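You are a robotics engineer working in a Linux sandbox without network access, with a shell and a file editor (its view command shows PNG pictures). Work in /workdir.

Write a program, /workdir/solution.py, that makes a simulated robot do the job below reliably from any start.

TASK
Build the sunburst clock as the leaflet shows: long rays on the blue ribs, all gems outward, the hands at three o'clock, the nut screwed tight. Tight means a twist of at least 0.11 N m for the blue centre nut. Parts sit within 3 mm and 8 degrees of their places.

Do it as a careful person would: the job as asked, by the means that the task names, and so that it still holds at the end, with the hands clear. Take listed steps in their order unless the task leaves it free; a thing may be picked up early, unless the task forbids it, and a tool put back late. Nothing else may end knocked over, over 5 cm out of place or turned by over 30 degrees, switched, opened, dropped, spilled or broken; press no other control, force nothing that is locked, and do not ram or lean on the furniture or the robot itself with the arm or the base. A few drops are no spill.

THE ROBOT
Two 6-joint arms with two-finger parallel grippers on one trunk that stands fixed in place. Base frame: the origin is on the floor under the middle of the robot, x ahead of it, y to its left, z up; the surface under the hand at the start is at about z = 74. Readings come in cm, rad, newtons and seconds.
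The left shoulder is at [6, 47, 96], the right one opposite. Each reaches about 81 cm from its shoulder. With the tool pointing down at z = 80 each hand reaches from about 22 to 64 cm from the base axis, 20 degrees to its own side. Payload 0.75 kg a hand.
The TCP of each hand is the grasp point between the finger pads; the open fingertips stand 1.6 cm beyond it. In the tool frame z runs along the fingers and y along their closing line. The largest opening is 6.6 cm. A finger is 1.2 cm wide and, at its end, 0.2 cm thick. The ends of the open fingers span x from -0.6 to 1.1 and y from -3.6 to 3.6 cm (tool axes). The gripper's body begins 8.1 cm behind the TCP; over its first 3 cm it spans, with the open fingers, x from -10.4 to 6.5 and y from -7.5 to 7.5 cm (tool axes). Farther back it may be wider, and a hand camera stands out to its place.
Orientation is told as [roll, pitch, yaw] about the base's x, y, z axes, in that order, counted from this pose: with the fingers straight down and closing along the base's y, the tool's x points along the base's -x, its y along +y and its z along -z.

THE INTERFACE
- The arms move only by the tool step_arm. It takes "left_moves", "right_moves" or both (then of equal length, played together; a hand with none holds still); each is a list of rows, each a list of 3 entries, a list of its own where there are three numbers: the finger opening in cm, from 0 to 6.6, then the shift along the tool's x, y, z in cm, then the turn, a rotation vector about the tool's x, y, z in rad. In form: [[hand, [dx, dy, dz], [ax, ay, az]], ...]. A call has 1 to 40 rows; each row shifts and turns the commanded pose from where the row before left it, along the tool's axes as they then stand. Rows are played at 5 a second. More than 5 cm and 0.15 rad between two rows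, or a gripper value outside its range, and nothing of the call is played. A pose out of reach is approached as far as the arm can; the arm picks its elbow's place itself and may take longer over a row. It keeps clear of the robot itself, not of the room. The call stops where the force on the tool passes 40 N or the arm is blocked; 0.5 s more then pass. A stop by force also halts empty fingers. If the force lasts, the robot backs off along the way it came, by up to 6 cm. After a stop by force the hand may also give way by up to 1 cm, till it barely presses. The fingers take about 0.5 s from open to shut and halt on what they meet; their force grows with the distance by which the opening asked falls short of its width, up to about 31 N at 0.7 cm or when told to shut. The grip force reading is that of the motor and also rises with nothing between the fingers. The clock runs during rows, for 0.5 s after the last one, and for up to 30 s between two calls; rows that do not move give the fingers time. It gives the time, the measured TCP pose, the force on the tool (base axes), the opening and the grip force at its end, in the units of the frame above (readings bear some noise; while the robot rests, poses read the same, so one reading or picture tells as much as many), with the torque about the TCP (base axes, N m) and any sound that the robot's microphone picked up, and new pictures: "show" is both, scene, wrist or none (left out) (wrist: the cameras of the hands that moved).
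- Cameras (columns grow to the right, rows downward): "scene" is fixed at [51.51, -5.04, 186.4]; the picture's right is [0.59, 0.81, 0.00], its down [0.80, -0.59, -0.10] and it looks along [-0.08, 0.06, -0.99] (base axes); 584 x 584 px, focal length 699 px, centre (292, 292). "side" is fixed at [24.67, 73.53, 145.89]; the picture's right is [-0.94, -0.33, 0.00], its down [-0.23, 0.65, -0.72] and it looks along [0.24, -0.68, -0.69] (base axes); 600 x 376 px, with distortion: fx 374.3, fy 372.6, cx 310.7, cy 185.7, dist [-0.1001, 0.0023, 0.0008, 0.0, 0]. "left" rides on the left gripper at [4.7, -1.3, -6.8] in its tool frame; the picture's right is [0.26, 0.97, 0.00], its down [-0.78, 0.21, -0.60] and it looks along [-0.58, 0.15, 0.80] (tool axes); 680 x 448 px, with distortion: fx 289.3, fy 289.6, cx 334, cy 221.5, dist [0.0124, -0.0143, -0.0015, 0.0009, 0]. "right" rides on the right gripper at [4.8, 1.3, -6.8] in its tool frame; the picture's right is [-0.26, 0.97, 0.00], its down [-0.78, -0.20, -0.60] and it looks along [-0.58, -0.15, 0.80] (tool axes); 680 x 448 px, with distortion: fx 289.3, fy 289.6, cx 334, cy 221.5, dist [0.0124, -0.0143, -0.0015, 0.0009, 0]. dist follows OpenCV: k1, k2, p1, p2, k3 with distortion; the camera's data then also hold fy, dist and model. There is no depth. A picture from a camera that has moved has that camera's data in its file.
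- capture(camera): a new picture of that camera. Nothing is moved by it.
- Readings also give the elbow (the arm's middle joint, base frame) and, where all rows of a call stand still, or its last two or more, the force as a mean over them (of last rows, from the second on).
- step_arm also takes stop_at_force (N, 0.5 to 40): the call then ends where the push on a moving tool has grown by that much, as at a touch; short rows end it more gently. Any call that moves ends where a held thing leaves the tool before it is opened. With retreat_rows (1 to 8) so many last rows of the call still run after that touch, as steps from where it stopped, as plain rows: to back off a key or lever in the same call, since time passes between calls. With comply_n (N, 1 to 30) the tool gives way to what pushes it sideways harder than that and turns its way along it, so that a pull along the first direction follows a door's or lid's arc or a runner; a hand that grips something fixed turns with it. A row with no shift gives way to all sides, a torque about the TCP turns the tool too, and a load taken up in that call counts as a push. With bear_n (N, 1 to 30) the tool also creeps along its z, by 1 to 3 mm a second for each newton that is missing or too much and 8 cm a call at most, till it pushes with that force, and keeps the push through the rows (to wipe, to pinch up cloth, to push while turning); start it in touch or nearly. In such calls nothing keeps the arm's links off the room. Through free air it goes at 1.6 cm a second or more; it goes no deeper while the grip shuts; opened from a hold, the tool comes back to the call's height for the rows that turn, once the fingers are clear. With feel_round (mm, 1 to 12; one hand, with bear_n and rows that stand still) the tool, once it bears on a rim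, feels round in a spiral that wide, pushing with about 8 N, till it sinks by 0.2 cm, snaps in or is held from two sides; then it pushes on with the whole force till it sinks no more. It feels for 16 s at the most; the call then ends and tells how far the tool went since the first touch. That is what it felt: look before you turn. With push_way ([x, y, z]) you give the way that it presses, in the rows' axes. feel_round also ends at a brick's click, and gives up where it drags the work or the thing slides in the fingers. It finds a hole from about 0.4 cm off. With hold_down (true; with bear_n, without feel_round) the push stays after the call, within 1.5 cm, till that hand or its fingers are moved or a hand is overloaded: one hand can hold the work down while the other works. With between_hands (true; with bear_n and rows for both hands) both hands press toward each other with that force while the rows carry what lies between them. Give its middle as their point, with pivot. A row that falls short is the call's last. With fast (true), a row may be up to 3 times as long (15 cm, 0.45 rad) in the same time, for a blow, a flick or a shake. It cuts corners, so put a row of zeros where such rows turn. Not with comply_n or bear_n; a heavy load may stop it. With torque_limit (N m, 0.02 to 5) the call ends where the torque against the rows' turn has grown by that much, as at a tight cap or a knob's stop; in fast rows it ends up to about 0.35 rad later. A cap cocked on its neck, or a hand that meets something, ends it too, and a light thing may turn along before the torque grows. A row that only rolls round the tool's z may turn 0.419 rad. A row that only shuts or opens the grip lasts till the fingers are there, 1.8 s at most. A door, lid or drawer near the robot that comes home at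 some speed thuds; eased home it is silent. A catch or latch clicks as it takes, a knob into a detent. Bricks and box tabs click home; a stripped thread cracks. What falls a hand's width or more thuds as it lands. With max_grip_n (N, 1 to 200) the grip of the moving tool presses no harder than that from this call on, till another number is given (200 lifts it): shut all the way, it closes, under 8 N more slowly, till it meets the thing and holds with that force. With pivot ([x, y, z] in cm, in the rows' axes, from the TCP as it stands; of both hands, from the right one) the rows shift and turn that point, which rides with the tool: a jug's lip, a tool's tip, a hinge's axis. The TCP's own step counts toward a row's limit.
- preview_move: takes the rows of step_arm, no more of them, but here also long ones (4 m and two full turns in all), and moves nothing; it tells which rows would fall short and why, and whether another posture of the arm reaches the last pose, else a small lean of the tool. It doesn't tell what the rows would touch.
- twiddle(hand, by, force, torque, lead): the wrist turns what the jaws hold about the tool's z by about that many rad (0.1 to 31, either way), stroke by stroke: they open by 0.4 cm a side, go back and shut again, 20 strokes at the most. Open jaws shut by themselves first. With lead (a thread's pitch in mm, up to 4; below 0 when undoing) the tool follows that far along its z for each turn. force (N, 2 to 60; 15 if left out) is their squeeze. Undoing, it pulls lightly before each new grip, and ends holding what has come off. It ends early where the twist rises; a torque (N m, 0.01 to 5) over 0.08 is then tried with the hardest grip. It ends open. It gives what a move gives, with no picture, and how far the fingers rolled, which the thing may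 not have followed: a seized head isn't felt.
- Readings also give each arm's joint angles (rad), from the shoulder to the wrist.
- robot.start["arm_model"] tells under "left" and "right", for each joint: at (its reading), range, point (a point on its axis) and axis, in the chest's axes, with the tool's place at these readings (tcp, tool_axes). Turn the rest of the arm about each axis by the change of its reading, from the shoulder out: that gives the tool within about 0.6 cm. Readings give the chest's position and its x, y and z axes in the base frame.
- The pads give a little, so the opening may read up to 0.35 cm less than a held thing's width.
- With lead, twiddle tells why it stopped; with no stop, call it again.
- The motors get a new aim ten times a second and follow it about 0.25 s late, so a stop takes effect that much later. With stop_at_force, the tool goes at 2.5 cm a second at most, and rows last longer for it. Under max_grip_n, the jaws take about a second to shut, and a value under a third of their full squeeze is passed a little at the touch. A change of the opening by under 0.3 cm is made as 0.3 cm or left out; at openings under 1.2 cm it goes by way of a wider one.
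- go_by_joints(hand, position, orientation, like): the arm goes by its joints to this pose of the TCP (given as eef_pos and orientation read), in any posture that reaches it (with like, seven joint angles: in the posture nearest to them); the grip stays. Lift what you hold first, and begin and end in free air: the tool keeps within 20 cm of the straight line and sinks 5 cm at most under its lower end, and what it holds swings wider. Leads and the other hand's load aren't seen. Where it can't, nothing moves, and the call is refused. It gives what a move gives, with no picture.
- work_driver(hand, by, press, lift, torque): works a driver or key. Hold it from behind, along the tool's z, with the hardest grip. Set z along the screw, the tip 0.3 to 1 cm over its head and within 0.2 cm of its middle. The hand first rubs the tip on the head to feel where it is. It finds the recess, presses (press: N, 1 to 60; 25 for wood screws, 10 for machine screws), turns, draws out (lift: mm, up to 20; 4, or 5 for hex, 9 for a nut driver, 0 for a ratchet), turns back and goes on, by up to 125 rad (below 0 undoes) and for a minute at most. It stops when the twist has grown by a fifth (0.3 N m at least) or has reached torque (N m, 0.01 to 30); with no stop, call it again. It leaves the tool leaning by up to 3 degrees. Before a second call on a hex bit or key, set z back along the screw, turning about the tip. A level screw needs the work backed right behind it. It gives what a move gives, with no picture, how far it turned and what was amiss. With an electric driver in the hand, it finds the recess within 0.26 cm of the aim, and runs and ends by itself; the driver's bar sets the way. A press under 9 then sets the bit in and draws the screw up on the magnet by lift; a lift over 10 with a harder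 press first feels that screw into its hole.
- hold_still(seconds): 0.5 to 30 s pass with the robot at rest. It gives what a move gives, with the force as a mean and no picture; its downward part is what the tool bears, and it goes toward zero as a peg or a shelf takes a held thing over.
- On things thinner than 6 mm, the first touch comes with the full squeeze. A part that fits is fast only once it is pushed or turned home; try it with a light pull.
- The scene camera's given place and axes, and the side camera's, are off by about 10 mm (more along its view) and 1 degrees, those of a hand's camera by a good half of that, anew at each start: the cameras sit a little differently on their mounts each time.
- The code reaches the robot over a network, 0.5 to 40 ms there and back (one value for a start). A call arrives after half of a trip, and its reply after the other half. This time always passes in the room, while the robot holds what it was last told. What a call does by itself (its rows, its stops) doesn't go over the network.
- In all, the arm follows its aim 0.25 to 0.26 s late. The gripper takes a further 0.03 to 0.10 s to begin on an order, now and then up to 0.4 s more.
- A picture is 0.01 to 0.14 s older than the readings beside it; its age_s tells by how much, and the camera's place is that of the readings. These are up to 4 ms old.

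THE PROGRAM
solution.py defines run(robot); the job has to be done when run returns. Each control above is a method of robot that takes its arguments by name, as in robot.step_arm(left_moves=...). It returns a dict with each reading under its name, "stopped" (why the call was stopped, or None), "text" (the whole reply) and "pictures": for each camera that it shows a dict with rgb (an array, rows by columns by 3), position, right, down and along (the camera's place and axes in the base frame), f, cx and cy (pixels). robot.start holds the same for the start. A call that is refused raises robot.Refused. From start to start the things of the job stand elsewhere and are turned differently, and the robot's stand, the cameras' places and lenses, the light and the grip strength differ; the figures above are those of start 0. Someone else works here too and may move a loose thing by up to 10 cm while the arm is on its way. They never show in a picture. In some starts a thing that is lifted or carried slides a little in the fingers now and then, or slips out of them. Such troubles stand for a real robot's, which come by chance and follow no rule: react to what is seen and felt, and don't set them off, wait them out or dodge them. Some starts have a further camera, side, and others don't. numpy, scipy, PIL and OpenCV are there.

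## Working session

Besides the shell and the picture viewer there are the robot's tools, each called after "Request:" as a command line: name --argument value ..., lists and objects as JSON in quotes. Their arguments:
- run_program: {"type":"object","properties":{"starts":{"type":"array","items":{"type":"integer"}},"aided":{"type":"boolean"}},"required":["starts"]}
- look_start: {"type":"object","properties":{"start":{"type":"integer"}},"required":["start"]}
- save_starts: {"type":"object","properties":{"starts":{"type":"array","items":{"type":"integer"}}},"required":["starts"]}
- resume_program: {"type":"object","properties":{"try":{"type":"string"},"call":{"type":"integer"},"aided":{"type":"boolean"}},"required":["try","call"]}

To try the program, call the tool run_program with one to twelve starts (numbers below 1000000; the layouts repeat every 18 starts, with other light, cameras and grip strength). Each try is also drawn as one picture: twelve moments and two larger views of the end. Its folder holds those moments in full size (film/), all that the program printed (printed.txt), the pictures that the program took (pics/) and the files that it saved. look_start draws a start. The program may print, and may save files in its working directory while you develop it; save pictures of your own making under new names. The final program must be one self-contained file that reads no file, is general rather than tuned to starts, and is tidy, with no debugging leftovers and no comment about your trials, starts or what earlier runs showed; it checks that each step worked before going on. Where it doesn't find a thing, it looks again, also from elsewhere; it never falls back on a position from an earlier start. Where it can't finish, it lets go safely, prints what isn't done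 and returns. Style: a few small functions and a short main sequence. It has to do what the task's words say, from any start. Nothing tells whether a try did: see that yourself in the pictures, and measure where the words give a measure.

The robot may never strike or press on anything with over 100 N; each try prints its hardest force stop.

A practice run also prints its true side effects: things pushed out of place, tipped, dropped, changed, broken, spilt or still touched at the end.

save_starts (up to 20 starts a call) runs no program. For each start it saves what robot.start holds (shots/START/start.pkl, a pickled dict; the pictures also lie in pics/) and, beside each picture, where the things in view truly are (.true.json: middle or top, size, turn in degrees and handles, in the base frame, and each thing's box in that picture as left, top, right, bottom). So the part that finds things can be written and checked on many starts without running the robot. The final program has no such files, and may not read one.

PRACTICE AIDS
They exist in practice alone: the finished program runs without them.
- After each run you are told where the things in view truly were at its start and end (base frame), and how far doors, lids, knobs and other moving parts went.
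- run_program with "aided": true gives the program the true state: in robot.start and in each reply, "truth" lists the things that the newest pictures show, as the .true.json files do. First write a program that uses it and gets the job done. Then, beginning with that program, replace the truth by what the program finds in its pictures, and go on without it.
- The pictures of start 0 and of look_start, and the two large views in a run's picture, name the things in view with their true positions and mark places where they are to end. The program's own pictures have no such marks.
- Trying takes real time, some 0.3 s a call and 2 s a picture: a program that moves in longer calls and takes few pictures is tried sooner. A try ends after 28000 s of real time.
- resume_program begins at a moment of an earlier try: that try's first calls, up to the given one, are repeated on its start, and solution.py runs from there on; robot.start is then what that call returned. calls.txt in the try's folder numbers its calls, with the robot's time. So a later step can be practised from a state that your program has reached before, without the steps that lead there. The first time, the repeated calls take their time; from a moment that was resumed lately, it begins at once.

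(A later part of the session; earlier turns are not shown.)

```bash
cd /workdir && cat src/c_arm.py src/d_job.py
```

```text
# ---------------------------------------------------------------- moving

DOWN = turn(y=np.pi)
REACH = 60.3   # of the wrist from the shoulder, just short of a straight elbow
OPEN = 6.6


class Arm:
    """One arm. Its readings are off by a fixed angle at each joint, which calibration finds."""

    def __init__(self, robot, side):
        model = robot.start["arm_model"][side]
        shoulder, elbow, wrist = np.array(model["point"])[[1, 3, 5]]
        self.links = norm([elbow - shoulder, wrist - elbow, model["tcp"] - wrist], axis=1)
        self.shoulder = shoulder + robot.start["chest position"]
        self.home = pose(20, 68 * np.sign(shoulder[1]), 105) @ DOWN
        self.robot, self.side, self.opening = robot, side, OPEN
        self.read(robot.start)
        self.aim, self.offsets = self.joints, np.zeros(6)
        self.mount = inv(self.tool) @ camera_place(robot.start["pictures"][side])

    def forward(self, q):
        upper, fore = (Rotation.from_euler("ZY", np.stack([q[..., 0], slope], -1))
                       for slope in (q[..., 1], q[..., 1] + q[..., 2]))
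        hand = fore * Rotation.from_euler("ZYZ", q[..., 3:])
        tcp = sum(link.apply([0, 0, length]) for link, length in zip((upper, fore, hand), self.links))
        return pose(np.concatenate([self.shoulder + tcp, hand.as_rotvec()], -1))

    def wrist(self, tool):
        return tool[..., :3, 3] - self.links[2] * tool[..., :3, 2] - self.shoulder

    def inverse(self, tool, reach=REACH):
        """Joint angles for a tool pose, or for the nearest one at that height which is in reach."""
        x, y, z = self.wrist(tool).T
        span = np.minimum(norm([x, y, z], axis=0), reach)
        first, second = (np.arccos(np.minimum((a * a + span ** 2 - b * b) / (2 * a * span), 1))
                         for a, b in (self.links[:2], self.links[1::-1]))
        swing, slope = np.arctan2(y, x), np.arccos(z / span)
        fore = Rotation.from_euler("ZY", np.stack([swing, slope + second], -1))
        hand = (fore.inv() * Rotation.from_matrix(tool[..., :3, :3])).as_euler("ZYZ")
        return np.concatenate([np.stack([swing, slope - first, first + second], -1), hand], -1)

    def strain(self, tools, lift):
        """How awkward tool poses are, and those up to lift above them; far over 20 is impossible."""
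        q = self.inverse(tools) - self.offsets
        span = np.maximum(*(norm(self.wrist(raised(tools, h)), axis=-1) for h in (0, lift)))
        over = np.maximum([span - 59.9, abs(q[..., 5]) - 2.85, q[..., 4] - 2.05, 0.3 - q[..., 4]], 0).sum(0)
        return 20 * (1 + tools[..., 2, 2]) + 0.5 * np.maximum(span - 57, 0) + 200 * over

    def read(self, reply):
        angles = Rotation.from_euler("xyz", reply[self.side + "_orientation"]).as_rotvec()
        self.joints = self.inverse(pose(*reply[self.side + "_eef_pos"], *angles) @ DOWN, np.inf)
        self.reply, self.width = reply, reply[self.side + "_opening"]

    @property
    def tool(self):
        return self.forward(self.joints + self.offsets)

    @property
    def aimed(self):
        return self.forward(self.aim + self.offsets)

    def line(self, start, goal, step):
        """Joint angles along a straight line, the wrist rolling the way round that its range allows."""
        first, last = self.forward(np.array([start, goal]) * [1, 1, 1, 1, 1, 0])
        way = twist(inv(first) @ last)
        for n in count(int(norm(way[:3]) / step) + 2):
            path = self.inverse(first @ pose(np.linspace(0 * way, way, n)))
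            path[:, 5] += np.linspace(start[5], goal[5], n)
            path[0], path[-1] = start, goal
            if norm(self.steps(path)[:, 3:], axis=1).max() < 0.145:
                return path

    def steps(self, path):
        tools = self.forward(path)
        return twist(inv(tools[:-1]) @ tools[1:])

    def move(self, *tools, opening=None, step=4.0, wait=1, **options):
        """Goes through tool poses, then waits some rows. False if the robot stopped on the way."""
        self.opening, steps = self.opening if opening is None else opening, []
        for tool in tools:
            start, self.aim = self.aim, self.inverse(tool) - self.offsets
            steps += self.steps(self.line(start, self.aim, step)).tolist()
        rows = [[self.opening, s[:3], s[3:]] for s in steps + [[0.0] * 6] * wait]
        for i in range(0, len(rows), 40):
            self.read(self.robot.step_arm(**{self.side + "_moves": rows[i:i + 40]}, **options))
            if self.reply["stopped"]:
                self.aim = self.joints
                return False
        return True

    def glide(self, tool, **options):
        """A fine move: allows for how far friction is keeping the tool from its aim."""
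        return self.move(tool @ inv(self.tool) @ self.aimed, step=1.0, **options)

    def grip(self, opening):
        self.move(opening=opening, wait=3)

    def picture(self):
        return self.robot.capture(camera=self.side)["pictures"][self.side]

    def view(self, picture, joints):
        tool = self.forward(joints + self.offsets)
        return View(picture, tool @ self.mount).hide(finger_shapes(self.width + 0.05), tool)

    def look(self):
        return self.view(self.picture(), self.joints)


def gripper_points(opening):
    """Points on the fingers, the camera and the gripper's body, in the tool frame."""
    fingers = [np.linspace(points[:4], points[4:], 4).reshape(-1, 3) for points, _ in finger_shapes(opening)]
    return np.vstack([*fingers, box(np.linspace(2.5, 7.5, 4), np.linspace(-3.5, 3.5, 5), [-5.5]),
                      box(np.linspace(-10.4, 6.5, 11), np.linspace(-7.5, 7.5, 10), [-8.1])])


class Terrain:
    """The height of whatever stands at each place round the clock."""
    CELL = 0.25

    def __init__(self, clock, parts, floor):
        self.corner, self.heights = clock[:2, 3] - (40, 80), np.full((640, 320), floor, np.float32)
        solids = [apply(clock, points) for points, _ in CLOCK]
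        solids += [apply(part.pose, points) for part in parts for points, _ in part.kind.shapes]
        for points in sorted(solids, key=lambda p: p[:, 2].max()):
            fill(self.heights, (points[:, :2] - self.corner) / self.CELL, points[:, 2].max())
        self.heights = cv2.dilate(self.heights, None)

    def depth(self, tools, points):
        """How far the deepest of the points would stick in something, for each tool pose."""
        spots = apply(tools, points)
        i, j = np.clip(((spots[..., :2] - self.corner) / self.CELL).round().astype(int), 0, (319, 639)).T
        return (self.heights[j, i].T - spots[..., 2]).max(-1)


# ---------------------------------------------------------------- calibrating

CLOCK_VIEWS = ((-2.4, 0.45, 0.0), (-1.6, 0.3, 0.7), (-0.8, 0.55, -0.3), (0.0, 0.2, 0.0),
               (0.8, 0.55, 0.3), (1.6, 0.3, -0.7), (2.4, 0.45, 0.0))   # roll, lean, lean's bearing
MOUNT_SIGMA = np.array([0.5, 0.5, 0.5, 0.008, 0.008, 0.008])
OFFSET_SIGMA = np.array([0.03, 0.012, 0.012, 0.06, 0.06, 0.06])


def clock_views(arm, clock):
    ahead = np.arctan2(*(clock[:2, 3] - arm.shoulder[:2])[::-1])
    return [pose(*clock[:3, 3], 0, 0, ahead + bearing) @ turn(y=-lean) @ turn(z=roll - bearing) @ DOWN @ pose(4, 0, -14)
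            for roll, lean, bearing in CLOCK_VIEWS]


def sighting(view, found):
    """A fitted pose in the camera's frame, and the matrix that scales its errors to unit size."""
    covariance = inv(found.information + np.eye(6)) + np.diag([0.03] * 3 + [0.002] * 3) ** 2
    return inv(view.place) @ found.pose, inv(np.linalg.cholesky(covariance))


def sight_fingers(arm, pictures):
    """Finds the tool frame from the hand's camera; in the mean picture only the fingers stay sharp."""
    view = View({**pictures[0], "rgb": np.mean([p["rgb"] for p in pictures], 0)}, arm.mount)
    found = fit([view], finger_shapes(arm.width), np.eye(4), MOUNT_SIGMA, 40)
    if found.support < 0.4:
        raise Stuck(f"the {arm.side} camera does not show the fingers")
    return sighting(view, found)


def adjust(arms, clock, fingers, sightings):
    """Sets the arms' offsets and mounts so that all sightings agree. Returns the clock and the misfits."""
    mounts = {arm: inv(fingers[arm][0]) for arm in arms}

    def errors(x):
        seen = []
        for arm, values in zip(arms, x[4:].reshape(-1, 12)):
            arm.offsets, arm.mount = values[:6], pose(values[6:]) @ mounts[arm]
            joints, poses, scales = map(np.array, zip(*sightings[arm]))
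            cameras = arm.forward(joints + arm.offsets) @ arm.mount
            off = twist(inv(cameras @ poses) @ clock @ pose(*x[:3], 0, 0, x[3]))
            seen += [*np.einsum("nij,nj->ni", scales, off), fingers[arm][1] @ values[6:], arm.offsets / OFFSET_SIGMA]
        return np.r_[np.ravel(seen), x[:4] / (3, 3, 1, 0.05)]

    x = np.zeros(4 + 12 * len(arms))
    for loss in ("soft_l1", "cauchy"):
        x = least_squares(errors, x, loss=loss, f_scale=2, x_scale="jac", max_nfev=30).x
    return clock @ pose(*x[:3], 0, 0, x[3]), norm(errors(x)[:-4].reshape(-1, 6), axis=1)


def calibrate(arms, clock, shots):
    """shots: for each arm, (joint angles, picture) pairs that show the bare clock. Returns its pose."""
    fingers = {arm: sight_fingers(arm, [picture for _, picture in shots[arm]]) for arm in arms}
    for arm in arms:
        arm.mount = inv(fingers[arm][0])
    for sigma, reach in (((3, 3, 2, 0.08, 0.08, 0.08), 50), ((0.5, 0.5, 0.5, 0.02, 0.02, 0.02), 8)):
        sightings = {arm: [] for arm in arms}
        for arm in arms:
            for joints, picture in shots[arm]:
                view = arm.view(picture, joints)
                found = fit([view], CLOCK, clock, sigma, reach)
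                if found.support > 0.55:
                    sightings[arm].append((joints, *sighting(view, found)))
            if len(sightings[arm]) < (2 if reach > 10 else 5):
                raise Stuck(f"the {arm.side} camera does not show the clock well enough")
        clock, misfits = adjust(arms, clock, fingers, sightings)
    return clock


# ---------------------------------------------------------------- choosing grips

TILTS = np.radians([0, 6, -6, 12, -12, 19, -19, 26, -26, 33, -33])
HOVER = 1.8       # height over a part, or over its seat's entry, for the last look
RELAY_COST = 8
IMPOSSIBLE = 40


def grips(kind):
    """Tool poses in a part's frame, with the fingertips just above its floor, and a cost for each."""
    poses, costs = [], []
    for heading, offset, tilt in product(kind.headings, kind.offsets, TILTS):
        height = kind.floor + 0.3 + 0.35 * np.cos(tilt) + 0.5 * abs(np.sin(tilt))
        pad = pose(0 if kind is NUT else -0.33, 0, -1.25)
        poses.append(pose(offset, 0, height, 0, 0, heading) @ turn(y=tilt) @ DOWN @ pad)
        costs.append(0.3 * abs(offset + 0.5))
    return np.array(poses), np.array(costs)


def rolled(kind, at):
    """A ray may be met or seated rolled a little about its length; that gives some more reach."""
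    return at @ np.array([turn(x=roll) for roll in ((0, 0.1, -0.1) if len(kind.offsets) > 1 else (0,))])


class Job:
    def __init__(self, robot):
        self.robot, self.arms = robot, [Arm(robot, "left"), Arm(robot, "right")]
        self.loose, self.built, self.active = [], [], None

    @property
    def mat(self):
        return self.clock[2, 3] - DISK_HEIGHT

    def terrain(self, without=None):
        floor = self.mat if without is None else min(self.mat, without.pose[2, 3] + without.kind.bottom)
        return Terrain(self.clock, [p for p in self.loose + self.built if p is not without], floor)

    def costs(self, kind, at, lift, terrain):
        """What it costs to hold a part at a pose: by arm, grip and roll."""
        poses, own = grips(kind)
        tools = (rolled(kind, at) @ poses[:, None]).reshape(-1, 4, 4)
        clash = 15 * np.maximum(terrain.depth(tools, gripper_points(kind.width + 1.4)), 0)
        costs = np.array([arm.strain(tools, lift) + clash for arm in self.arms]).reshape(2, len(poses), -1)
        return costs + own[:, None] + [0, 2, 2][:costs.shape[2]]

    def pick_costs(self, part):
        return self.costs(part.kind, part.pose, HOVER, self.terrain(part))

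    def seat_costs(self, kind, seat):
        return self.costs(kind, seat, kind.entry + HOVER, self.terrain())

    def free_seats(self, kind):
        seats = [self.clock @ seat for seat in kind.seats]
        return [s for s in seats if not any(p.kind is kind and norm(p.pose - s) < 1 for p in self.built)]

    def choose(self, kind):
        """The next part of a kind and its seat, paired so that few parts have to change hands."""
        parts, seats = [p for p in self.loose if p.kind is kind], self.free_seats(kind)
        picks = np.array([self.pick_costs(part).min(-1) for part in parts])[:, None]
        puts = np.array([self.seat_costs(kind, seat).min(-1) for seat in seats])[None]
        costs = np.minimum((picks + puts).min(-1), picks.min(-1) + puts.min((-2, -1))[..., None] + RELAY_COST)
        swap = [100 * (arm is not self.active) for arm in self.arms]
        i, j = min(zip(*linear_sum_assignment(costs.min(-1))),
                   key=lambda pair: costs[pair].min() + swap[costs[pair].argmin()])
        return parts[i], seats[j]

    def route(self, part, seat):
        """How to move a part: the arm, its tool pose at the part, the grip, and where to put it."""
        kind, poses = part.kind, grips(part.kind)[0]
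        pick, put = self.pick_costs(part), self.seat_costs(kind, seat)
        costs = pick.min(-1) + put.min(-1)
        direct = costs.min() < pick.min() + put.min() + RELAY_COST
        if not direct:
            spots = self.free_spots(part)
            tools = (spots[:, None] @ poses).reshape(-1, 4, 4)
            there = np.stack([arm.strain(tools, HOVER).reshape(len(spots), -1) for arm in self.arms], 1)
            first, second = pick.min(-1) + there, put.min(-1) + there
            best = (first.min((1, 2)) + second.min((1, 2)) + 0.03 * norm(spots[:, :2, 3] - self.clock[:2, 3], axis=1)).argmin()
            costs, target = first[best], spots[best]
        side, grip = np.unravel_index(costs.argmin(), costs.shape)
        if costs.min() > IMPOSSIBLE:
            raise Stuck(f"no arm can bring the {kind.name} to its place")
        if direct:
            target = rolled(kind, seat)[put[side, grip].argmin()]
        tool = rolled(kind, np.eye(4))[pick[side, grip].argmin()] @ poses[grip]
        return self.arms[side], tool, poses[grip], target, direct

    def free_spots(self, part):
        """Poses on the mat where a part can lie with room round it."""
        terrain = self.terrain(part)
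        room = np.vstack([rings((r, 0), sides=40) for r in (0.5, 1.5, 2.5, 3.5)]) * [1, 0.9, 1]
        room[:, 0] += np.sign(room[:, 0]) * (np.ptp(part.kind.shapes[0][0][:, 0]) / 2 - 2)
        spots = pose(np.array([[self.clock[0, 3] + x, self.clock[1, 3] + y, self.mat - part.kind.bottom, 0, 0, a]
                               for x, y, a in product(np.arange(-12, 9, 2.5), np.arange(-30, 31, 3),
                                                      np.arange(0, 6.2, np.pi / 6))]))
        corners = apply(spots, np.vstack([points for points, _ in part.kind.shapes]))
        on_mat = (abs(corners[..., :2] - self.clock[:2, 3]) < (15, 42)).all((1, 2))
        return spots[on_mat & (terrain.depth(spots, room + [0, 0, part.kind.bottom + 0.3]) < 0)]

    # ------------------------------------------------------------ looking

    def scene(self):
        picture = self.robot.capture(camera="scene")["pictures"]["scene"]
        return View(picture, self.scene_shift @ camera_place(picture))

    def start(self):
        """Finds the clock body and calibrates both arms and the scene camera on it."""
        for arm in self.arms:
            arm.move(raised(arm.aimed, 5), arm.home)
        self.scene_shift = np.eye(4)
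        view = self.scene()
        guess = search(view, CLOCK, (46, 0, 74 + MAT_HEIGHT + DISK_HEIGHT), (25, 35), 0.25, np.radians(np.arange(-45, 45, 3)))[0][1]
        seen = fit([view], CLOCK, guess, (0.5, 0.5, 2, 0.005, 0.005, 0.05), 4)
        if seen.support < 0.5:
            raise Stuck("the clock body is not to be seen")
        self.clock, shots = guess, {arm: [] for arm in self.arms}
        for arm in self.arms:
            for tool in clock_views(arm, guess):
                self.travel(arm, tool, margin=3, wait=2)
                shots[arm].append((arm.joints, arm.picture()))
        self.clock = calibrate(self.arms, guess, shots)
        self.scene_shift = self.clock @ inv(seen.pose)
        self.survey(View(self.robot_scene, self.scene_shift @ view.place) if False else None, view)

    def survey(self, _=None, view=None):
        if view is None:
            self.use(None)
            view = self.scene()
        else:
            view.place = self.scene_shift @ view.place
        self.loose = find_parts(view, self.clock, self.built)

    def locate(self, arm, part, views):
        """Measures a part with the hand's camera. False if it is not where it was thought to be."""
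        kind = part.kind
        if len(views) == 1:
            guesses = [m for _, m in search(views[0], kind.shapes, part.pose[:3, 3], (3, 3), 0.12)[:1]]
        else:
            guesses = [part.pose]
        fits = []
        for guess in guesses:
            flat = pose(*guess[:2, 3], self.mat - kind.bottom, 0, 0, np.arctan2(guess[1, 0], guess[0, 0]))
            fits.append(fit(views, kind.shapes, flat, (0.3, 0.3, 0.1, 0.01, 0.01, 0.1), 6))
            fits[-1].score *= 1.06
            fits.append(fit(views, kind.shapes, guess, (0.5, 0.5, 0.6, 0.15, 0.25, 0.1), 12))
        found = max(fits, key=lambda f: f.score)
        part.pose = found.pose
        return found.support > 0.4

    # ------------------------------------------------------------ handling

    def use(self, arm):
        if self.active not in (None, arm):
            self.travel(self.active, self.active.home)
        self.active = arm

    def travel(self, arm, tool, load=(), margin=2.0, drop=0.0, **options):
        """Goes up, across and down to a tool pose, no higher than it takes to clear everything."""
        if arm is not self.active and self.active is not None:
            self.use(arm)
        self.active = arm
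        start, terrain = arm.aimed, self.terrain()
        points = np.vstack([gripper_points(max(arm.opening, options.get("opening", 0))), *load])
        level = max(start[2, 3], tool[2, 3] + drop)
        ends = [raised(m, level - m[2, 3]) for m in (start, tool)]
        path = arm.forward(arm.line(*arm.inverse(np.array(ends)), 0.7))
        extra = max(terrain.depth(path, points).max() + margin, 0)
        stops = [raised(m, extra) for m in ends]
        keep = [norm(stops[0] - start) > 0.3, norm(stops[1] - tool) > 0.3]
        return arm.move(*[m for m, k in zip(stops, keep) if k], tool, **options)

    def pick(self, part, seat):
        """Takes up a part. Returns the arm, the part's pose in its hand and the target, or None."""
        kind = part.kind
        arm, tool, _, _, _ = self.route(part, seat)
        above = part.pose @ tool
        above[:3, 3] = part.pose[:3, 3] - above[:3, :3] @ (-2.5, 0, 9)
        self.travel(arm, above, opening=OPEN, wait=2)
        views = [arm.look()]
        if not self.locate(arm, part, views):
            return None
        arm, tool, grip, target, direct = self.route(part, seat)
        self.travel(arm, raised(part.pose @ tool, HOVER), drop=2.5, opening=kind.width + 1.5, wait=2)
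        if not self.locate(arm, part, views + [arm.look()]):
            return None
        for height in (0.7, 0):
            arm.glide(raised(part.pose @ tool, height))
        arm.grip(0)
        if abs(arm.width - kind.width) > 0.35:
            self.let_go(arm, kind)
            return None
        held = inv(grip)
        held[[0, 2], 3] = (inv(arm.tool) @ part.pose)[[0, 2], 3]
        self.loose.remove(part)
        return arm, held, target, direct

    def let_go(self, arm, kind):
        arm.grip(kind.width + 1.3)
        arm.move(raised(arm.tool, 5))

    def put(self, arm, kind, held, target, entry):
        """Carries a part to a pose and lowers it there. Returns the height that it stays short of it."""
        load = [apply(held, points) for points, _ in kind.shapes]
        self.travel(arm, raised(target @ inv(held), entry + HOVER), load, drop=2.5, wait=2)
        if arm.width < kind.width - 0.5:
            return None
        sigma = (0.3, 0.05, 0.15, 0.015, 0.06, 0.03)
        found = fit([arm.look()], kind.shapes, arm.tool @ held, sigma if len(kind.offsets) > 1 else (0.2, 0.2, 0.15, 0.03, 0.03, 0.04), 8)
        tool = target @ inv(found.pose) @ arm.tool
        for height in (entry + 1.0, entry + 0.35, *np.linspace(entry + 0.35, -0.2, int(entry / 0.8) + 2)[1:]):
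            arm.glide(raised(tool, height))
            short = arm.tool[2, 3] - tool[2, 3]
            if height < entry and short > max(height, 0) + 0.4:
                break
        return short

    def fit_next(self, kind):
        if not any(part.kind is kind for part in self.loose):
            return self.survey()
        part, seat = self.choose(kind)
        taken = self.pick(part, seat)
        if taken is None:
            return self.survey()
        arm, held, target, direct = taken
        short = self.put(arm, kind, held, target, kind.entry if direct else 0)
        if kind is NUT and direct:
            raise Stuck("nut")
        self.let_go(arm, kind)
        if short is None:
            return self.survey()
        if direct:
            found = fit([arm.look()], kind.shapes, seat, (0.2, 0.2, 0.2, 0.03, 0.05, 0.05), 6)
            self.built.append(Part(kind, seat))
        else:
            self.loose.append(Part(kind, target))


def find_parts(view, clock, built):
    """The loose parts that a view shows."""
    candidates, found = [], []
    for kind in ORDER:
        centre = clock[:3, 3] - (0, 0, DISK_HEIGHT + kind.bottom)
        candidates += [(score * (1.15 if kind is LONG else 1), Part(kind, m)) for score, m in search(view, kind.shapes, centre, (22, 52), 0.25)]
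    for score, part in sorted(candidates, key=lambda c: -c[0]):
        others = found + built
        if sum(p.kind is part.kind for p in others) < len(part.kind.seats):
            terrain = Terrain(clock, others, 0)
            points = apply(part.pose, np.vstack([p for p, _ in part.kind.shapes]) * [0.7, 0.7, 1])
            if np.mean(terrain.depth(np.eye(4), points[:, None]) > -20) < 0.3:
                found.append(part)
    return found


def run(robot):
    job = Job(robot)
    try:
        job.start()
        for kind in ORDER:
            for _ in range(3 * len(kind.seats) + 4):
                if job.free_seats(kind):
                    job.fit_next(kind)
    except Stuck as reason:
        print("Not finished:", reason)
```

```bash
cd /workdir && cat src/z_shim.py && cat dev/sim.py && cat /tmp/sim0/trace.txt | tail -60
```

```text
# ---- development shim
import pickle as _pk, time as _tm, sys as _sys, traceback as _tb
np.set_printoptions(precision=2, suppress=True, linewidth=200)
class _Log:
    def __init__(s, robot):
        s.robot, s.start, s.Refused = robot, robot.start, robot.Refused
        s.f = open('log.pkl', 'wb'); s.n = 0; s.put('start', {}, robot.start)
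    def put(s, name, kw, r):
        s.last = r if 'time' in r else s.last; r = dict(r); pics = {}
        for c, p in (r.get('pictures') or {}).items():
            p['n'] = (s.n, c); p = dict(p); p['png'] = cv2.imencode('.png', p.pop('rgb')[:, :, ::-1])[1].tobytes(); pics[c] = p
        r['pictures'] = pics
        _pk.dump(dict(n=s.n, call=name, kw=kw, reply=r, wall=_tm.time()), s.f); s.f.flush(); s.n += 1
        if name != 'start':
            extra = [l for l in r.get('text', '').split('\n') if l and not l.startswith(('left', 'right', 'chest', 'time')) and 'pics/' not in l]
            if r.get('stopped') or (extra and name != 'capture'): _say('!!', name, r.get('stopped'), extra)
    def __getattr__(s, name):
        def call(**kw):
            r = getattr(s.robot, name)(**kw); s.put(name, kw, r); return r
        return call
_L = None
def _say(*a): print(f'[{_L.n - 1} {_L.last["time"]:.0f}s]', *a, file=_T, flush=True)
def _rec(**k): _pk.dump(dict(n=_L.n - 1, **k), _F); _F.flush()
def _tw(m): t = twist(m); return np.r_[t[:3], np.degrees(t[3:])]
def _wrap(owner, name, after=None, before=None):
    old = getattr(owner, name)
    def new(*a, **k):
        if before: before(*a, **k)
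        r = old(*a, **k)
        if after: after(r, *a, **k)
        return r
    setattr(owner, name, new)
def _kindname(shapes):
    for k in globals().get('KINDS', ORDER):
        if k.shapes is shapes: return k.name
    return 'clock' if shapes is CLOCK else 'other'
def _install():
    me = type('M', (), {'__getattr__': lambda s, n: globals()[n], '__setattr__': lambda s, n, v: globals().__setitem__(n, v)})()
    _wrap(View, '__init__', lambda r, v, p, place: v.__dict__.update(n=p.get('n'), hidden=None))
    _wrap(View, 'hide', lambda r, v, sh, fr: v.__dict__.update(hidden=(sh, fr)))
    def on_fit(r, views, shapes, guess, sigma, reach):
        name = _kindname(shapes); by = _sys._getframe(2).f_code.co_name
        _rec(what='fit', by=by, name=name, views=[(v.n, v.place, v.hidden) for v in views], guess=guess, sigma=sigma, reach=reach, pose=r.pose, support=r.support, score=r.score)
        _say('   fit', by, name, len(views), f'sup {r.support:.2f} sc {r.score:.0f}', 'at', r.pose[:3, 3], 'moved', _tw(inv(guess) @ r.pose))
    _wrap(me, 'fit', on_fit)
    _wrap(me, 'adjust', lambda r, arms, *a: _say('adjust', _tw(r[0]), r[1], *[(np.degrees(x.offsets), x.mount[:3, 3]) for x in arms]))
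    _wrap(me, 'find_parts', lambda r, v, *a: (_say('parts', ' '.join(f'{p.kind.name}({p.pose[0,3]:.1f},{p.pose[1,3]:.1f},{np.degrees(np.arctan2(p.pose[1,0],p.pose[0,0])):.0f})' for p in r))))
    def on_glide(r, arm, tool, **k):
        e = arm.tool @ inv(tool); _say('   glide', arm.side, tool[:3, 3], 'err mm', 10 * (arm.tool[:3, 3] - tool[:3, 3]), 'deg', _tw(e)[3:], 'lag', 10 * (arm.tool[:3, 3] - arm.aimed[:3, 3]), 'F', arm.reply[arm.side + '_wrist_force'])
    _wrap(Arm, 'glide', on_glide)
    _wrap(Arm, 'grip', lambda r, arm, o: _say('   grip', o, arm.width, arm.tool[:3, 3]))
    _wrap(Job, 'route', lambda r, job, part, seat: _say('route', part.kind.name, part.pose[:3, 3], r[0].side, 'grip', r[2][:3, 3], 'tilt %.0f' % np.degrees(np.arccos(-r[2][2, 2])), 'to', r[3][:3, 3], r[4]))
    _wrap(Job, 'put', lambda r, job, arm, kind, *a: _say('put', kind.name, r))
    def on_next(job, kind):
        _rec(what='state', clock=job.clock, arms=[(a.offsets, a.mount, a.aim, a.opening) for a in job.arms], active=job.active and job.active.side, shift=job.scene_shift,
             loose=[(p.kind.name, p.pose) for p in job.loose], built=[(p.kind.name, p.pose) for p in job.built])
    _wrap(Job, 'fit_next', before=on_next)
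_run = run
def run(robot):
    global _L, _T, _F
    _T, _F = open('trace.txt', 'w'), open('fits.pkl', 'wb'); _L = _Log(robot); _install(); t = _tm.process_time()
    try: _run(_L)
    except Exception: _tb.print_exc(file=_T); _T.flush(); raise
    print('cpu', round(_tm.process_time() - t), 'sim', _L.last['time'], 'calls', _L.n)
"""crude kinematic stand-in: python3 sim.py START [event...]"""
import sys,os,time; sys.path.insert(0,'/workdir/dev')
from t1 import truth,pickle,np,cv2
import runpy,types
G=types.SimpleNamespace(**runpy.run_path('/workdir/src/main.py')); globals().update({k:v for k,v in vars(G).items() if k[0]!='_'})
NAME={'long ray':LONG,'short ray':SHORT,'clock dial':DIAL,'hour hand':HOUR,'minute hand':MINUTE,'blue centre nut':NUT}
class Fake:
    class Refused(Exception): pass
    def __init__(s,n,events):
        s.start=pickle.load(open(f'/workdir/shots/{n}/start.pkl','rb')); s.arms={k:Arm(s,k) for k in ('left','right')}; T=truth(n); s.t=0; s.ev=events; s.picks=0
        mh=[t for t in T if t['name']=='minute hand'][0]['centre']; s.clock=pose(mh[0]-.6,mh[1]+37.2,77.3); s.parts=[]; s.rng=np.random.default_rng(n)
        for t in T:
            k=NAME[t['name']]; p=Part(k,pose(*t['centre'][:2],75-k.bottom,0,0,np.radians(t['yaw']+90))@pose({HOUR:-1.25,MINUTE:-2.15}.get(k,0))); s.parts.append(p)
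            if t['tilt']==90: p.pose=raised(p.pose,.07)@turn(x=np.pi/2)
        for a in s.arms.values(): a.offsets=s.rng.normal(size=6)*OFFSET_SIGMA*.6; a.cmd=a.forward(a.joints); a.cam=a.mount; a.mount=a.mount@pose(s.rng.normal(size=6)*MOUNT_SIGMA*.6); a.held=None
    def reply(s,stopped=None):
        r=dict(time=s.t,stopped=stopped,text='',pictures={})
        for k,a in s.arms.items():
            m=a.forward(a.joints); r[k+'_eef_pos']=m[:3,3].tolist(); r[k+'_orientation']=Rotation.from_matrix((m@DOWN)[:3,:3]).as_euler('xyz').tolist(); r[k+'_opening']=a.width; r[k+'_wrist_force']=[0,0,0]; r[k+'_ft_torque']=[0,0,0]
        return r
    def drop(s,p):
        for seat in p.kind.seats:
            e=twist(inv(s.clock@seat)@p.pose)
            if norm(e[:2])<.25 and abs(e[2])<1 and (abs(e[5])<.1 or p.kind is NUT): p.pose=s.clock@seat@turn(z=e[5]*(p.kind is NUT)); return
        k=round(np.arctan2(p.pose[2,1],p.pose[2,2])/(np.pi/2)); z=78.1 if norm(p.pose[:2,3]-s.clock[:2,3])<10 else 75
        p.pose=pose(*p.pose[:2,3],z-p.kind.bottom+.07*(k%2),0,0,np.arctan2(p.pose[1,0],p.pose[0,0]))@turn(x=k*np.pi/2)
    def step_arm(s,left_moves=None,right_moves=None,**kw):
        for k,rows in (('left',left_moves),('right',right_moves)):
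            a=s.arms[k]
            for o,d,w in rows or []:
                assert norm(d)<=5 and (norm(w)<=.15 or norm(w[:2])==0 and abs(w[2])<=.419) and 0<=o<=6.6 and len(rows)<=40,(o,d,w)
                a.cmd=a.cmd@pose(*d,*w); q=a.inverse(a.cmd,99); assert norm(a.wrist(a.cmd))<60.55 and abs(q[5])<3.05 and abs(q[5]-a.joints[5])<1,(a.wrist(a.cmd),q); a.joints=q; s.t+=.2
                if a.held:
                    p,h=a.held; p.pose=a.tool@h
                    if o>p.kind.width: a.held=None; s.drop(p)
                    elif f'slip{s.picks}' in s.ev and p.pose[2,3]>79.5: s.ev.remove(f'slip{s.picks}'); a.held=None; s.drop(p); a.width=0; return s.reply('left the tool')
                    elif f'slide{s.picks}' in s.ev and p.pose[2,3]>79: s.ev.remove(f'slide{s.picks}'); a.held=(p,pose(.5,0,.2,0,.15)@h)
                elif o<a.width:
                    for p in s.parts:
                        h=inv(a.tool)@p.pose
                        if o<p.kind.width<a.width and abs(h[1,3])<.7 and abs(h[0,3])<3 and abs(h[2,3]-1.3)<2:
                            h[1,3]=0; a.held=(p,h); s.picks+=1
                            if p.kind in (LONG,SHORT):
                                R=h[:3,:3]; j=abs(R[1]).argmax(); y=np.array([0,np.sign(R[1,j]),0]); h[:3,:3]=Rotation.align_vectors([y],[R[:,j]])[0].as_matrix()@R
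                a.width=a.held[0].kind.width-.1 if a.held else o
        s.t+=.5; return s.reply()
    def twiddle(s,hand,**kw):
        a=s.arms[hand]
        if a.held: s.drop(a.held[0]); a.held=None
        a.width=3.2; return {**s.reply(),'text':'the twist rose'}
    def capture(s,camera):
        p=dict(s.start['pictures'][camera]); p.pop('dist',0); p['fy']=p['f']; im=np.zeros_like(p['rgb'])+np.uint8([215,165,100]); a=s.arms.get(camera); place=camera_place(p)
        if a:
            place=a.tool@a.mount; m=a.forward(a.joints)@a.cam; p.update(position=m[:3,3],right=m[:3,0],down=m[:3,1],along=m[:3,2])
            if f'move{s.picks}' in s.ev:
                s.ev.remove(f'move{s.picks}'); q=min(s.parts,key=lambda q:norm(q.pose[:3,3]-a.tool[:3,3])); q.pose=pose(-3,4)@q.pose
        v=View(p,place); big=cv2.resize(im,None,fx=2,fy=2)
        def paint(pts,fr,c):
            w=apply(fr,pts); w=w[apply(inv(place),w)[:,2]>.5]
            if len(w)>2: fill(big,v.project(w)*2+.5,c)
        paint(box(np.linspace(-16,16,9),np.linspace(-45,45,19),[-2.3]),s.clock,(170,80,85))
        for pts,c in CLOCK: paint(pts,s.clock,{GREY:(55,55,58),BRIGHT:(235,235,235),BLUE:(60,120,230),None:(120,90,20)}[c])
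        for q in sorted(s.parts,key=lambda q:q.pose[2,3]):
            sh=q.kind.shapes
            if q.pose[2,2]<.3 and q.kind in (LONG,SHORT): sh=[sh[-1],(sh[0][0],PALE)]
            for pts,c in sh: paint(pts,q.pose,{GREY:(190,160,160),PALE:(240,240,240),DARK:(30,30,30) if q.kind is not DIAL else (150,140,130),BLUE:(30,100,220),PINK:(240,50,140),None:(200,200,200)}[c])
        if a:
            for pts,c in finger_shapes(a.width): paint(pts,a.tool,(35,32,32))
        p['rgb']=np.clip(cv2.resize(big,None,fx=.5,fy=.5,interpolation=cv2.INTER_AREA)+s.rng.normal(size=im.shape)*3,0,255).astype(np.uint8)
        return dict(text='',stopped=None,pictures={camera:p})
if __name__=='__main__':
    os.makedirs(f'/tmp/sim{sys.argv[1]}',exist_ok=True); os.chdir(f'/tmp/sim{sys.argv[1]}'); f=Fake(int(sys.argv[1]),sys.argv[2:])
    try: runpy.run_path('/workdir/solution.py')['run'](f)
    finally: print('seated',sum(any(norm((p.pose-f.clock@t)[:3,3])<.01 for t in p.kind.seats) for p in f.parts),'picks',f.picks)
[37 68s]    fit locate long ray 2 sup 0.98 sc 1242 at [46.63 13.99 75.62] moved [-0.   -0.    0.02 -0.09  0.12  0.06]
[37 68s]    fit locate long ray 2 sup 0.98 sc 1243 at [46.63 13.99 75.63] moved [-0.01  0.    0.01  0.51  0.5   0.03]
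[38 69s]    glide left [47.28 13.83 77.65] err mm [ 0. -0.  0.] deg [ 0. -0.  0.] lag [-0.  0.  0.] F [0, 0, 0]
[39 70s]    glide left [47.28 13.83 76.95] err mm [-0. -0.  0.] deg [-0.  0. -0.] lag [-0.  0.  0.] F [0, 0, 0]
[40 71s]    grip 0 1.2 [47.28 13.83 76.95]
[42 80s]    fit put long ray 1 sup 0.88 sc 612 at [43.61  7.75 80.56] moved [-0.05 -0.01  0.06  0.18  0.61  0.12]
[43 81s]    glide left [43.58  7.16 80.96] err mm [ 0. -0. -0.] deg [-0.  0. -0.] lag [-0.  0.  0.] F [0, 0, 0]
[44 82s]    glide left [43.58  7.16 80.31] err mm [0. 0. 0.] deg [ 0.  0. -0.] lag [-0.  0.  0.] F [0, 0, 0]
[45 83s]    glide left [43.58  7.16 79.63] err mm [0. 0. 0.] deg [ 0. -0.  0.] lag [-0.  0.  0.] F [0, 0, 0]
[46 83s]    glide left [43.58  7.16 78.96] err mm [ 0. -0. -0.] deg [-0.  0. -0.] lag [-0.  0.  0.] F [0, 0, 0]
[46 83s] put long ray -0.20000000000003126
[47 85s]    grip 2.6 2.6 [43.58  7.16 78.96]
[49 86s]    fit fit_next long ray 1 sup 1.00 sc 615 at [43.61  7.76 77.96] moved [-0.04 -0.02  0.05  0.03  0.67  0.02]
[49 86s] route long ray [46.1  36.95 75.6 ] left grip [-0.67  0.    1.32] tilt 0 to [34.5 -1.3 77.9] True
[51 88s]    fit locate long ray 1 sup 0.76 sc 399 at [46.64 37.9  75.64] moved [ 0.03 -0.05  0.03 -0.04 -0.01  0.06]
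[51 88s]    fit locate long ray 1 sup 0.76 sc 412 at [46.58 37.76 75.86] moved [ 0.18 -0.04  0.25 -0.75 -3.24  0.11]
[51 88s] route long ray [46.64 37.9  75.64] left grip [-0.67  0.    1.32] tilt 0 to [34.5 -1.3 77.9] True
[53 94s]    fit locate long ray 2 sup 0.80 sc 1008 at [46.65 37.93 75.6 ] moved [-0.02 -0.01 -0.   -0.03 -0.02  0.01]
[53 94s]    fit locate long ray 2 sup 0.80 sc 1010 at [46.66 37.92 75.59] moved [-0.02  0.01 -0.05  1.47 -0.26 -0.1 ]
[54 95s]    glide left [46.93 38.53 77.62] err mm [-0. -0.  0.] deg [-0. -0.  0.] lag [-0. -0.  0.] F [0, 0, 0]
[55 96s]    glide left [46.93 38.53 76.92] err mm [ 0.  0. -0.] deg [-0. -0. -0.] lag [-0. -0.  0.] F [0, 0, 0]
[56 97s]    grip 0 1.2 [46.93 38.53 76.92]
[58 101s]    fit put long ray 1 sup 0.73 sc 486 at [34.53 -1.3  80.53] moved [-0.03 -0.    0.03  0.13  0.39  0.13]
[59 102s]    glide left [35.14 -1.31 80.99] err mm [0. 0. 0.] deg [ 0. -0.  0.] lag [0. 0. 0.] F [0, 0, 0]
[60 102s]    glide left [35.14 -1.31 80.34] err mm [-0.  0.  0.] deg [ 0.  0. -0.] lag [0. 0. 0.] F [0, 0, 0]
[61 103s]    glide left [35.14 -1.31 79.66] err mm [-0. -0. -0.] deg [-0.  0.  0.] lag [0. 0. 0.] F [0, 0, 0]
[62 104s]    glide left [35.14 -1.31 78.99] err mm [-0. -0.  0.] deg [-0. -0. -0.] lag [0. 0. 0.] F [0, 0, 0]
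[62 104s] put long ray -0.1999999999999318
[63 105s]    grip 2.6 2.6 [35.14 -1.31 78.99]
[65 106s]    fit fit_next long ray 1 sup 0.68 sc 347 at [33.95 -1.2  77.03] moved [ 0.54 -0.1  -0.87 -0.56  8.14  0.36]
[65 106s] route long ray [53.6  23.45 75.6 ] left grip [-2.84  0.    1.23] tilt 26 to [ 43.6 -10.4  77.9] True
[67 109s]    fit locate long ray 1 sup 0.82 sc 453 at [54.84 23.5  75.62] moved [ 0.08 -0.05  0.02  0.02 -0.    0.04]
[67 109s]    fit locate long ray 1 sup 0.81 sc 455 at [54.72 23.51 75.91] moved [ 0.19 -0.06  0.31  0.62 -9.84 -0.56]
[67 109s] route long ray [54.84 23.5  75.62] left grip [-0.67  0.    1.32] tilt 0 to [31.6 10.7 75.6] False
[69 111s]    fit locate long ray 2 sup 0.82 sc 1067 at [54.85 23.5  75.61] moved [-0.01 -0.    0.    0.17  0.03  0.03]
[69 111s]    fit locate long ray 2 sup 0.82 sc 1067 at [54.86 23.47 75.61] moved [-0.02  0.03 -0.02  3.2   0.17  0.01]
[70 112s]    glide left [55.52 23.51 77.63] err mm [ 0. -0.  0.] deg [0. 0. 0.] lag [-0.  0.  0.] F [0, 0, 0]
[71 113s]    glide left [55.52 23.51 76.93] err mm [ 0.  0. -0.] deg [ 0.  0. -0.] lag [-0.  0.  0.] F [0, 0, 0]
[72 114s]    grip 0 1.2 [55.52 23.51 76.93]
[74 122s]    fit put long ray 1 sup 0.74 sc 510 at [31.61 10.67 77.44] moved [-0.03 -0.01  0.04  0.1   0.46  0.22]
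[75 123s]    glide left [31.58 10.05 77.88] err mm [ 0. -0.  0.] deg [-0.  0. -0.] lag [0. 0. 0.] F [0, 0, 0]
[76 124s]    glide left [31.58 10.05 77.23] err mm [0. 0. 0.] deg [ 0. -0.  0.] lag [0. 0. 0.] F [0, 0, 0]
[77 125s]    glide left [31.58 10.05 76.68] err mm [ 0. -0. -0.] deg [ 0. -0. -0.] lag [0. 0. 0.] F [0, 0, 0]
[77 125s] put long ray -0.20000000000003126
[78 126s]    grip 2.6 2.6 [31.58 10.05 76.68]
[79 127s] route long ray [53.6  28.45 75.6 ] left grip [-2.84  0.    1.23] tilt 26 to [52.7 -1.3 77.9] True
[81 135s]    fit locate long ray 1 sup 0.82 sc 456 at [54.83 28.49 75.62] moved [ 0.08 -0.04  0.01  0.02 -0.03 -0.95]
[81 135s]    fit locate long ray 1 sup 0.84 sc 451 at [54.75 28.45 75.78] moved [ 0.16 -0.    0.18  4.37 -7.61 -1.29]
[81 135s] route long ray [54.83 28.49 75.62] left grip [-0.67  0.    1.32] tilt 0 to [44.1 13.7 75.6] False
[83 137s]    fit locate long ray 2 sup 0.82 sc 1064 at [54.85 28.48 75.6 ] moved [-0.02  0.    0.    0.04 -0.06 -0.  ]
[83 137s]    fit locate long ray 2 sup 0.82 sc 1068 at [54.86 28.47 75.62] moved [-0.03  0.02 -0.    1.96  0.24  0.02]
[84 138s]    glide left [55.52 28.47 77.62] err mm [-0.  0. -0.] deg [0. 0. 0.] lag [-0.  0.  0.] F [0, 0, 0]
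[85 139s]    glide left [55.52 28.47 76.92] err mm [ 0. -0.  0.] deg [-0. -0. -0.] lag [-0. -0.  0.] F [0, 0, 0]
[86 140s]    grip 0 1.2 [55.52 28.47 76.92]
[88 146s]    fit put long ray 1 sup 0.73 sc 498 at [44.07 13.69 77.44] moved [-0.03 -0.01  0.03  0.27  0.49  0.18]
[89 147s]    glide left [43.44 13.72 77.88] err mm [ 0. -0.  0.] deg [0. 0. 0.] lag [0. 0. 0.] F [0, 0, 0]
[90 148s]    glide left [43.44 13.72 77.23] err mm [-0.  0. -0.] deg [ 0. -0.  0.] lag [0. 0. 0.] F [0, 0, 0]
[91 149s]    glide left [43.44 13.72 76.68] err mm [ 0. -0.  0.] deg [-0.  0.  0.] lag [0. 0. 0.] F [0, 0, 0]
[91 149s] put long ray -0.19999999999997442
[92 150s]    grip 2.6 2.6 [43.44 13.72 76.68]
```

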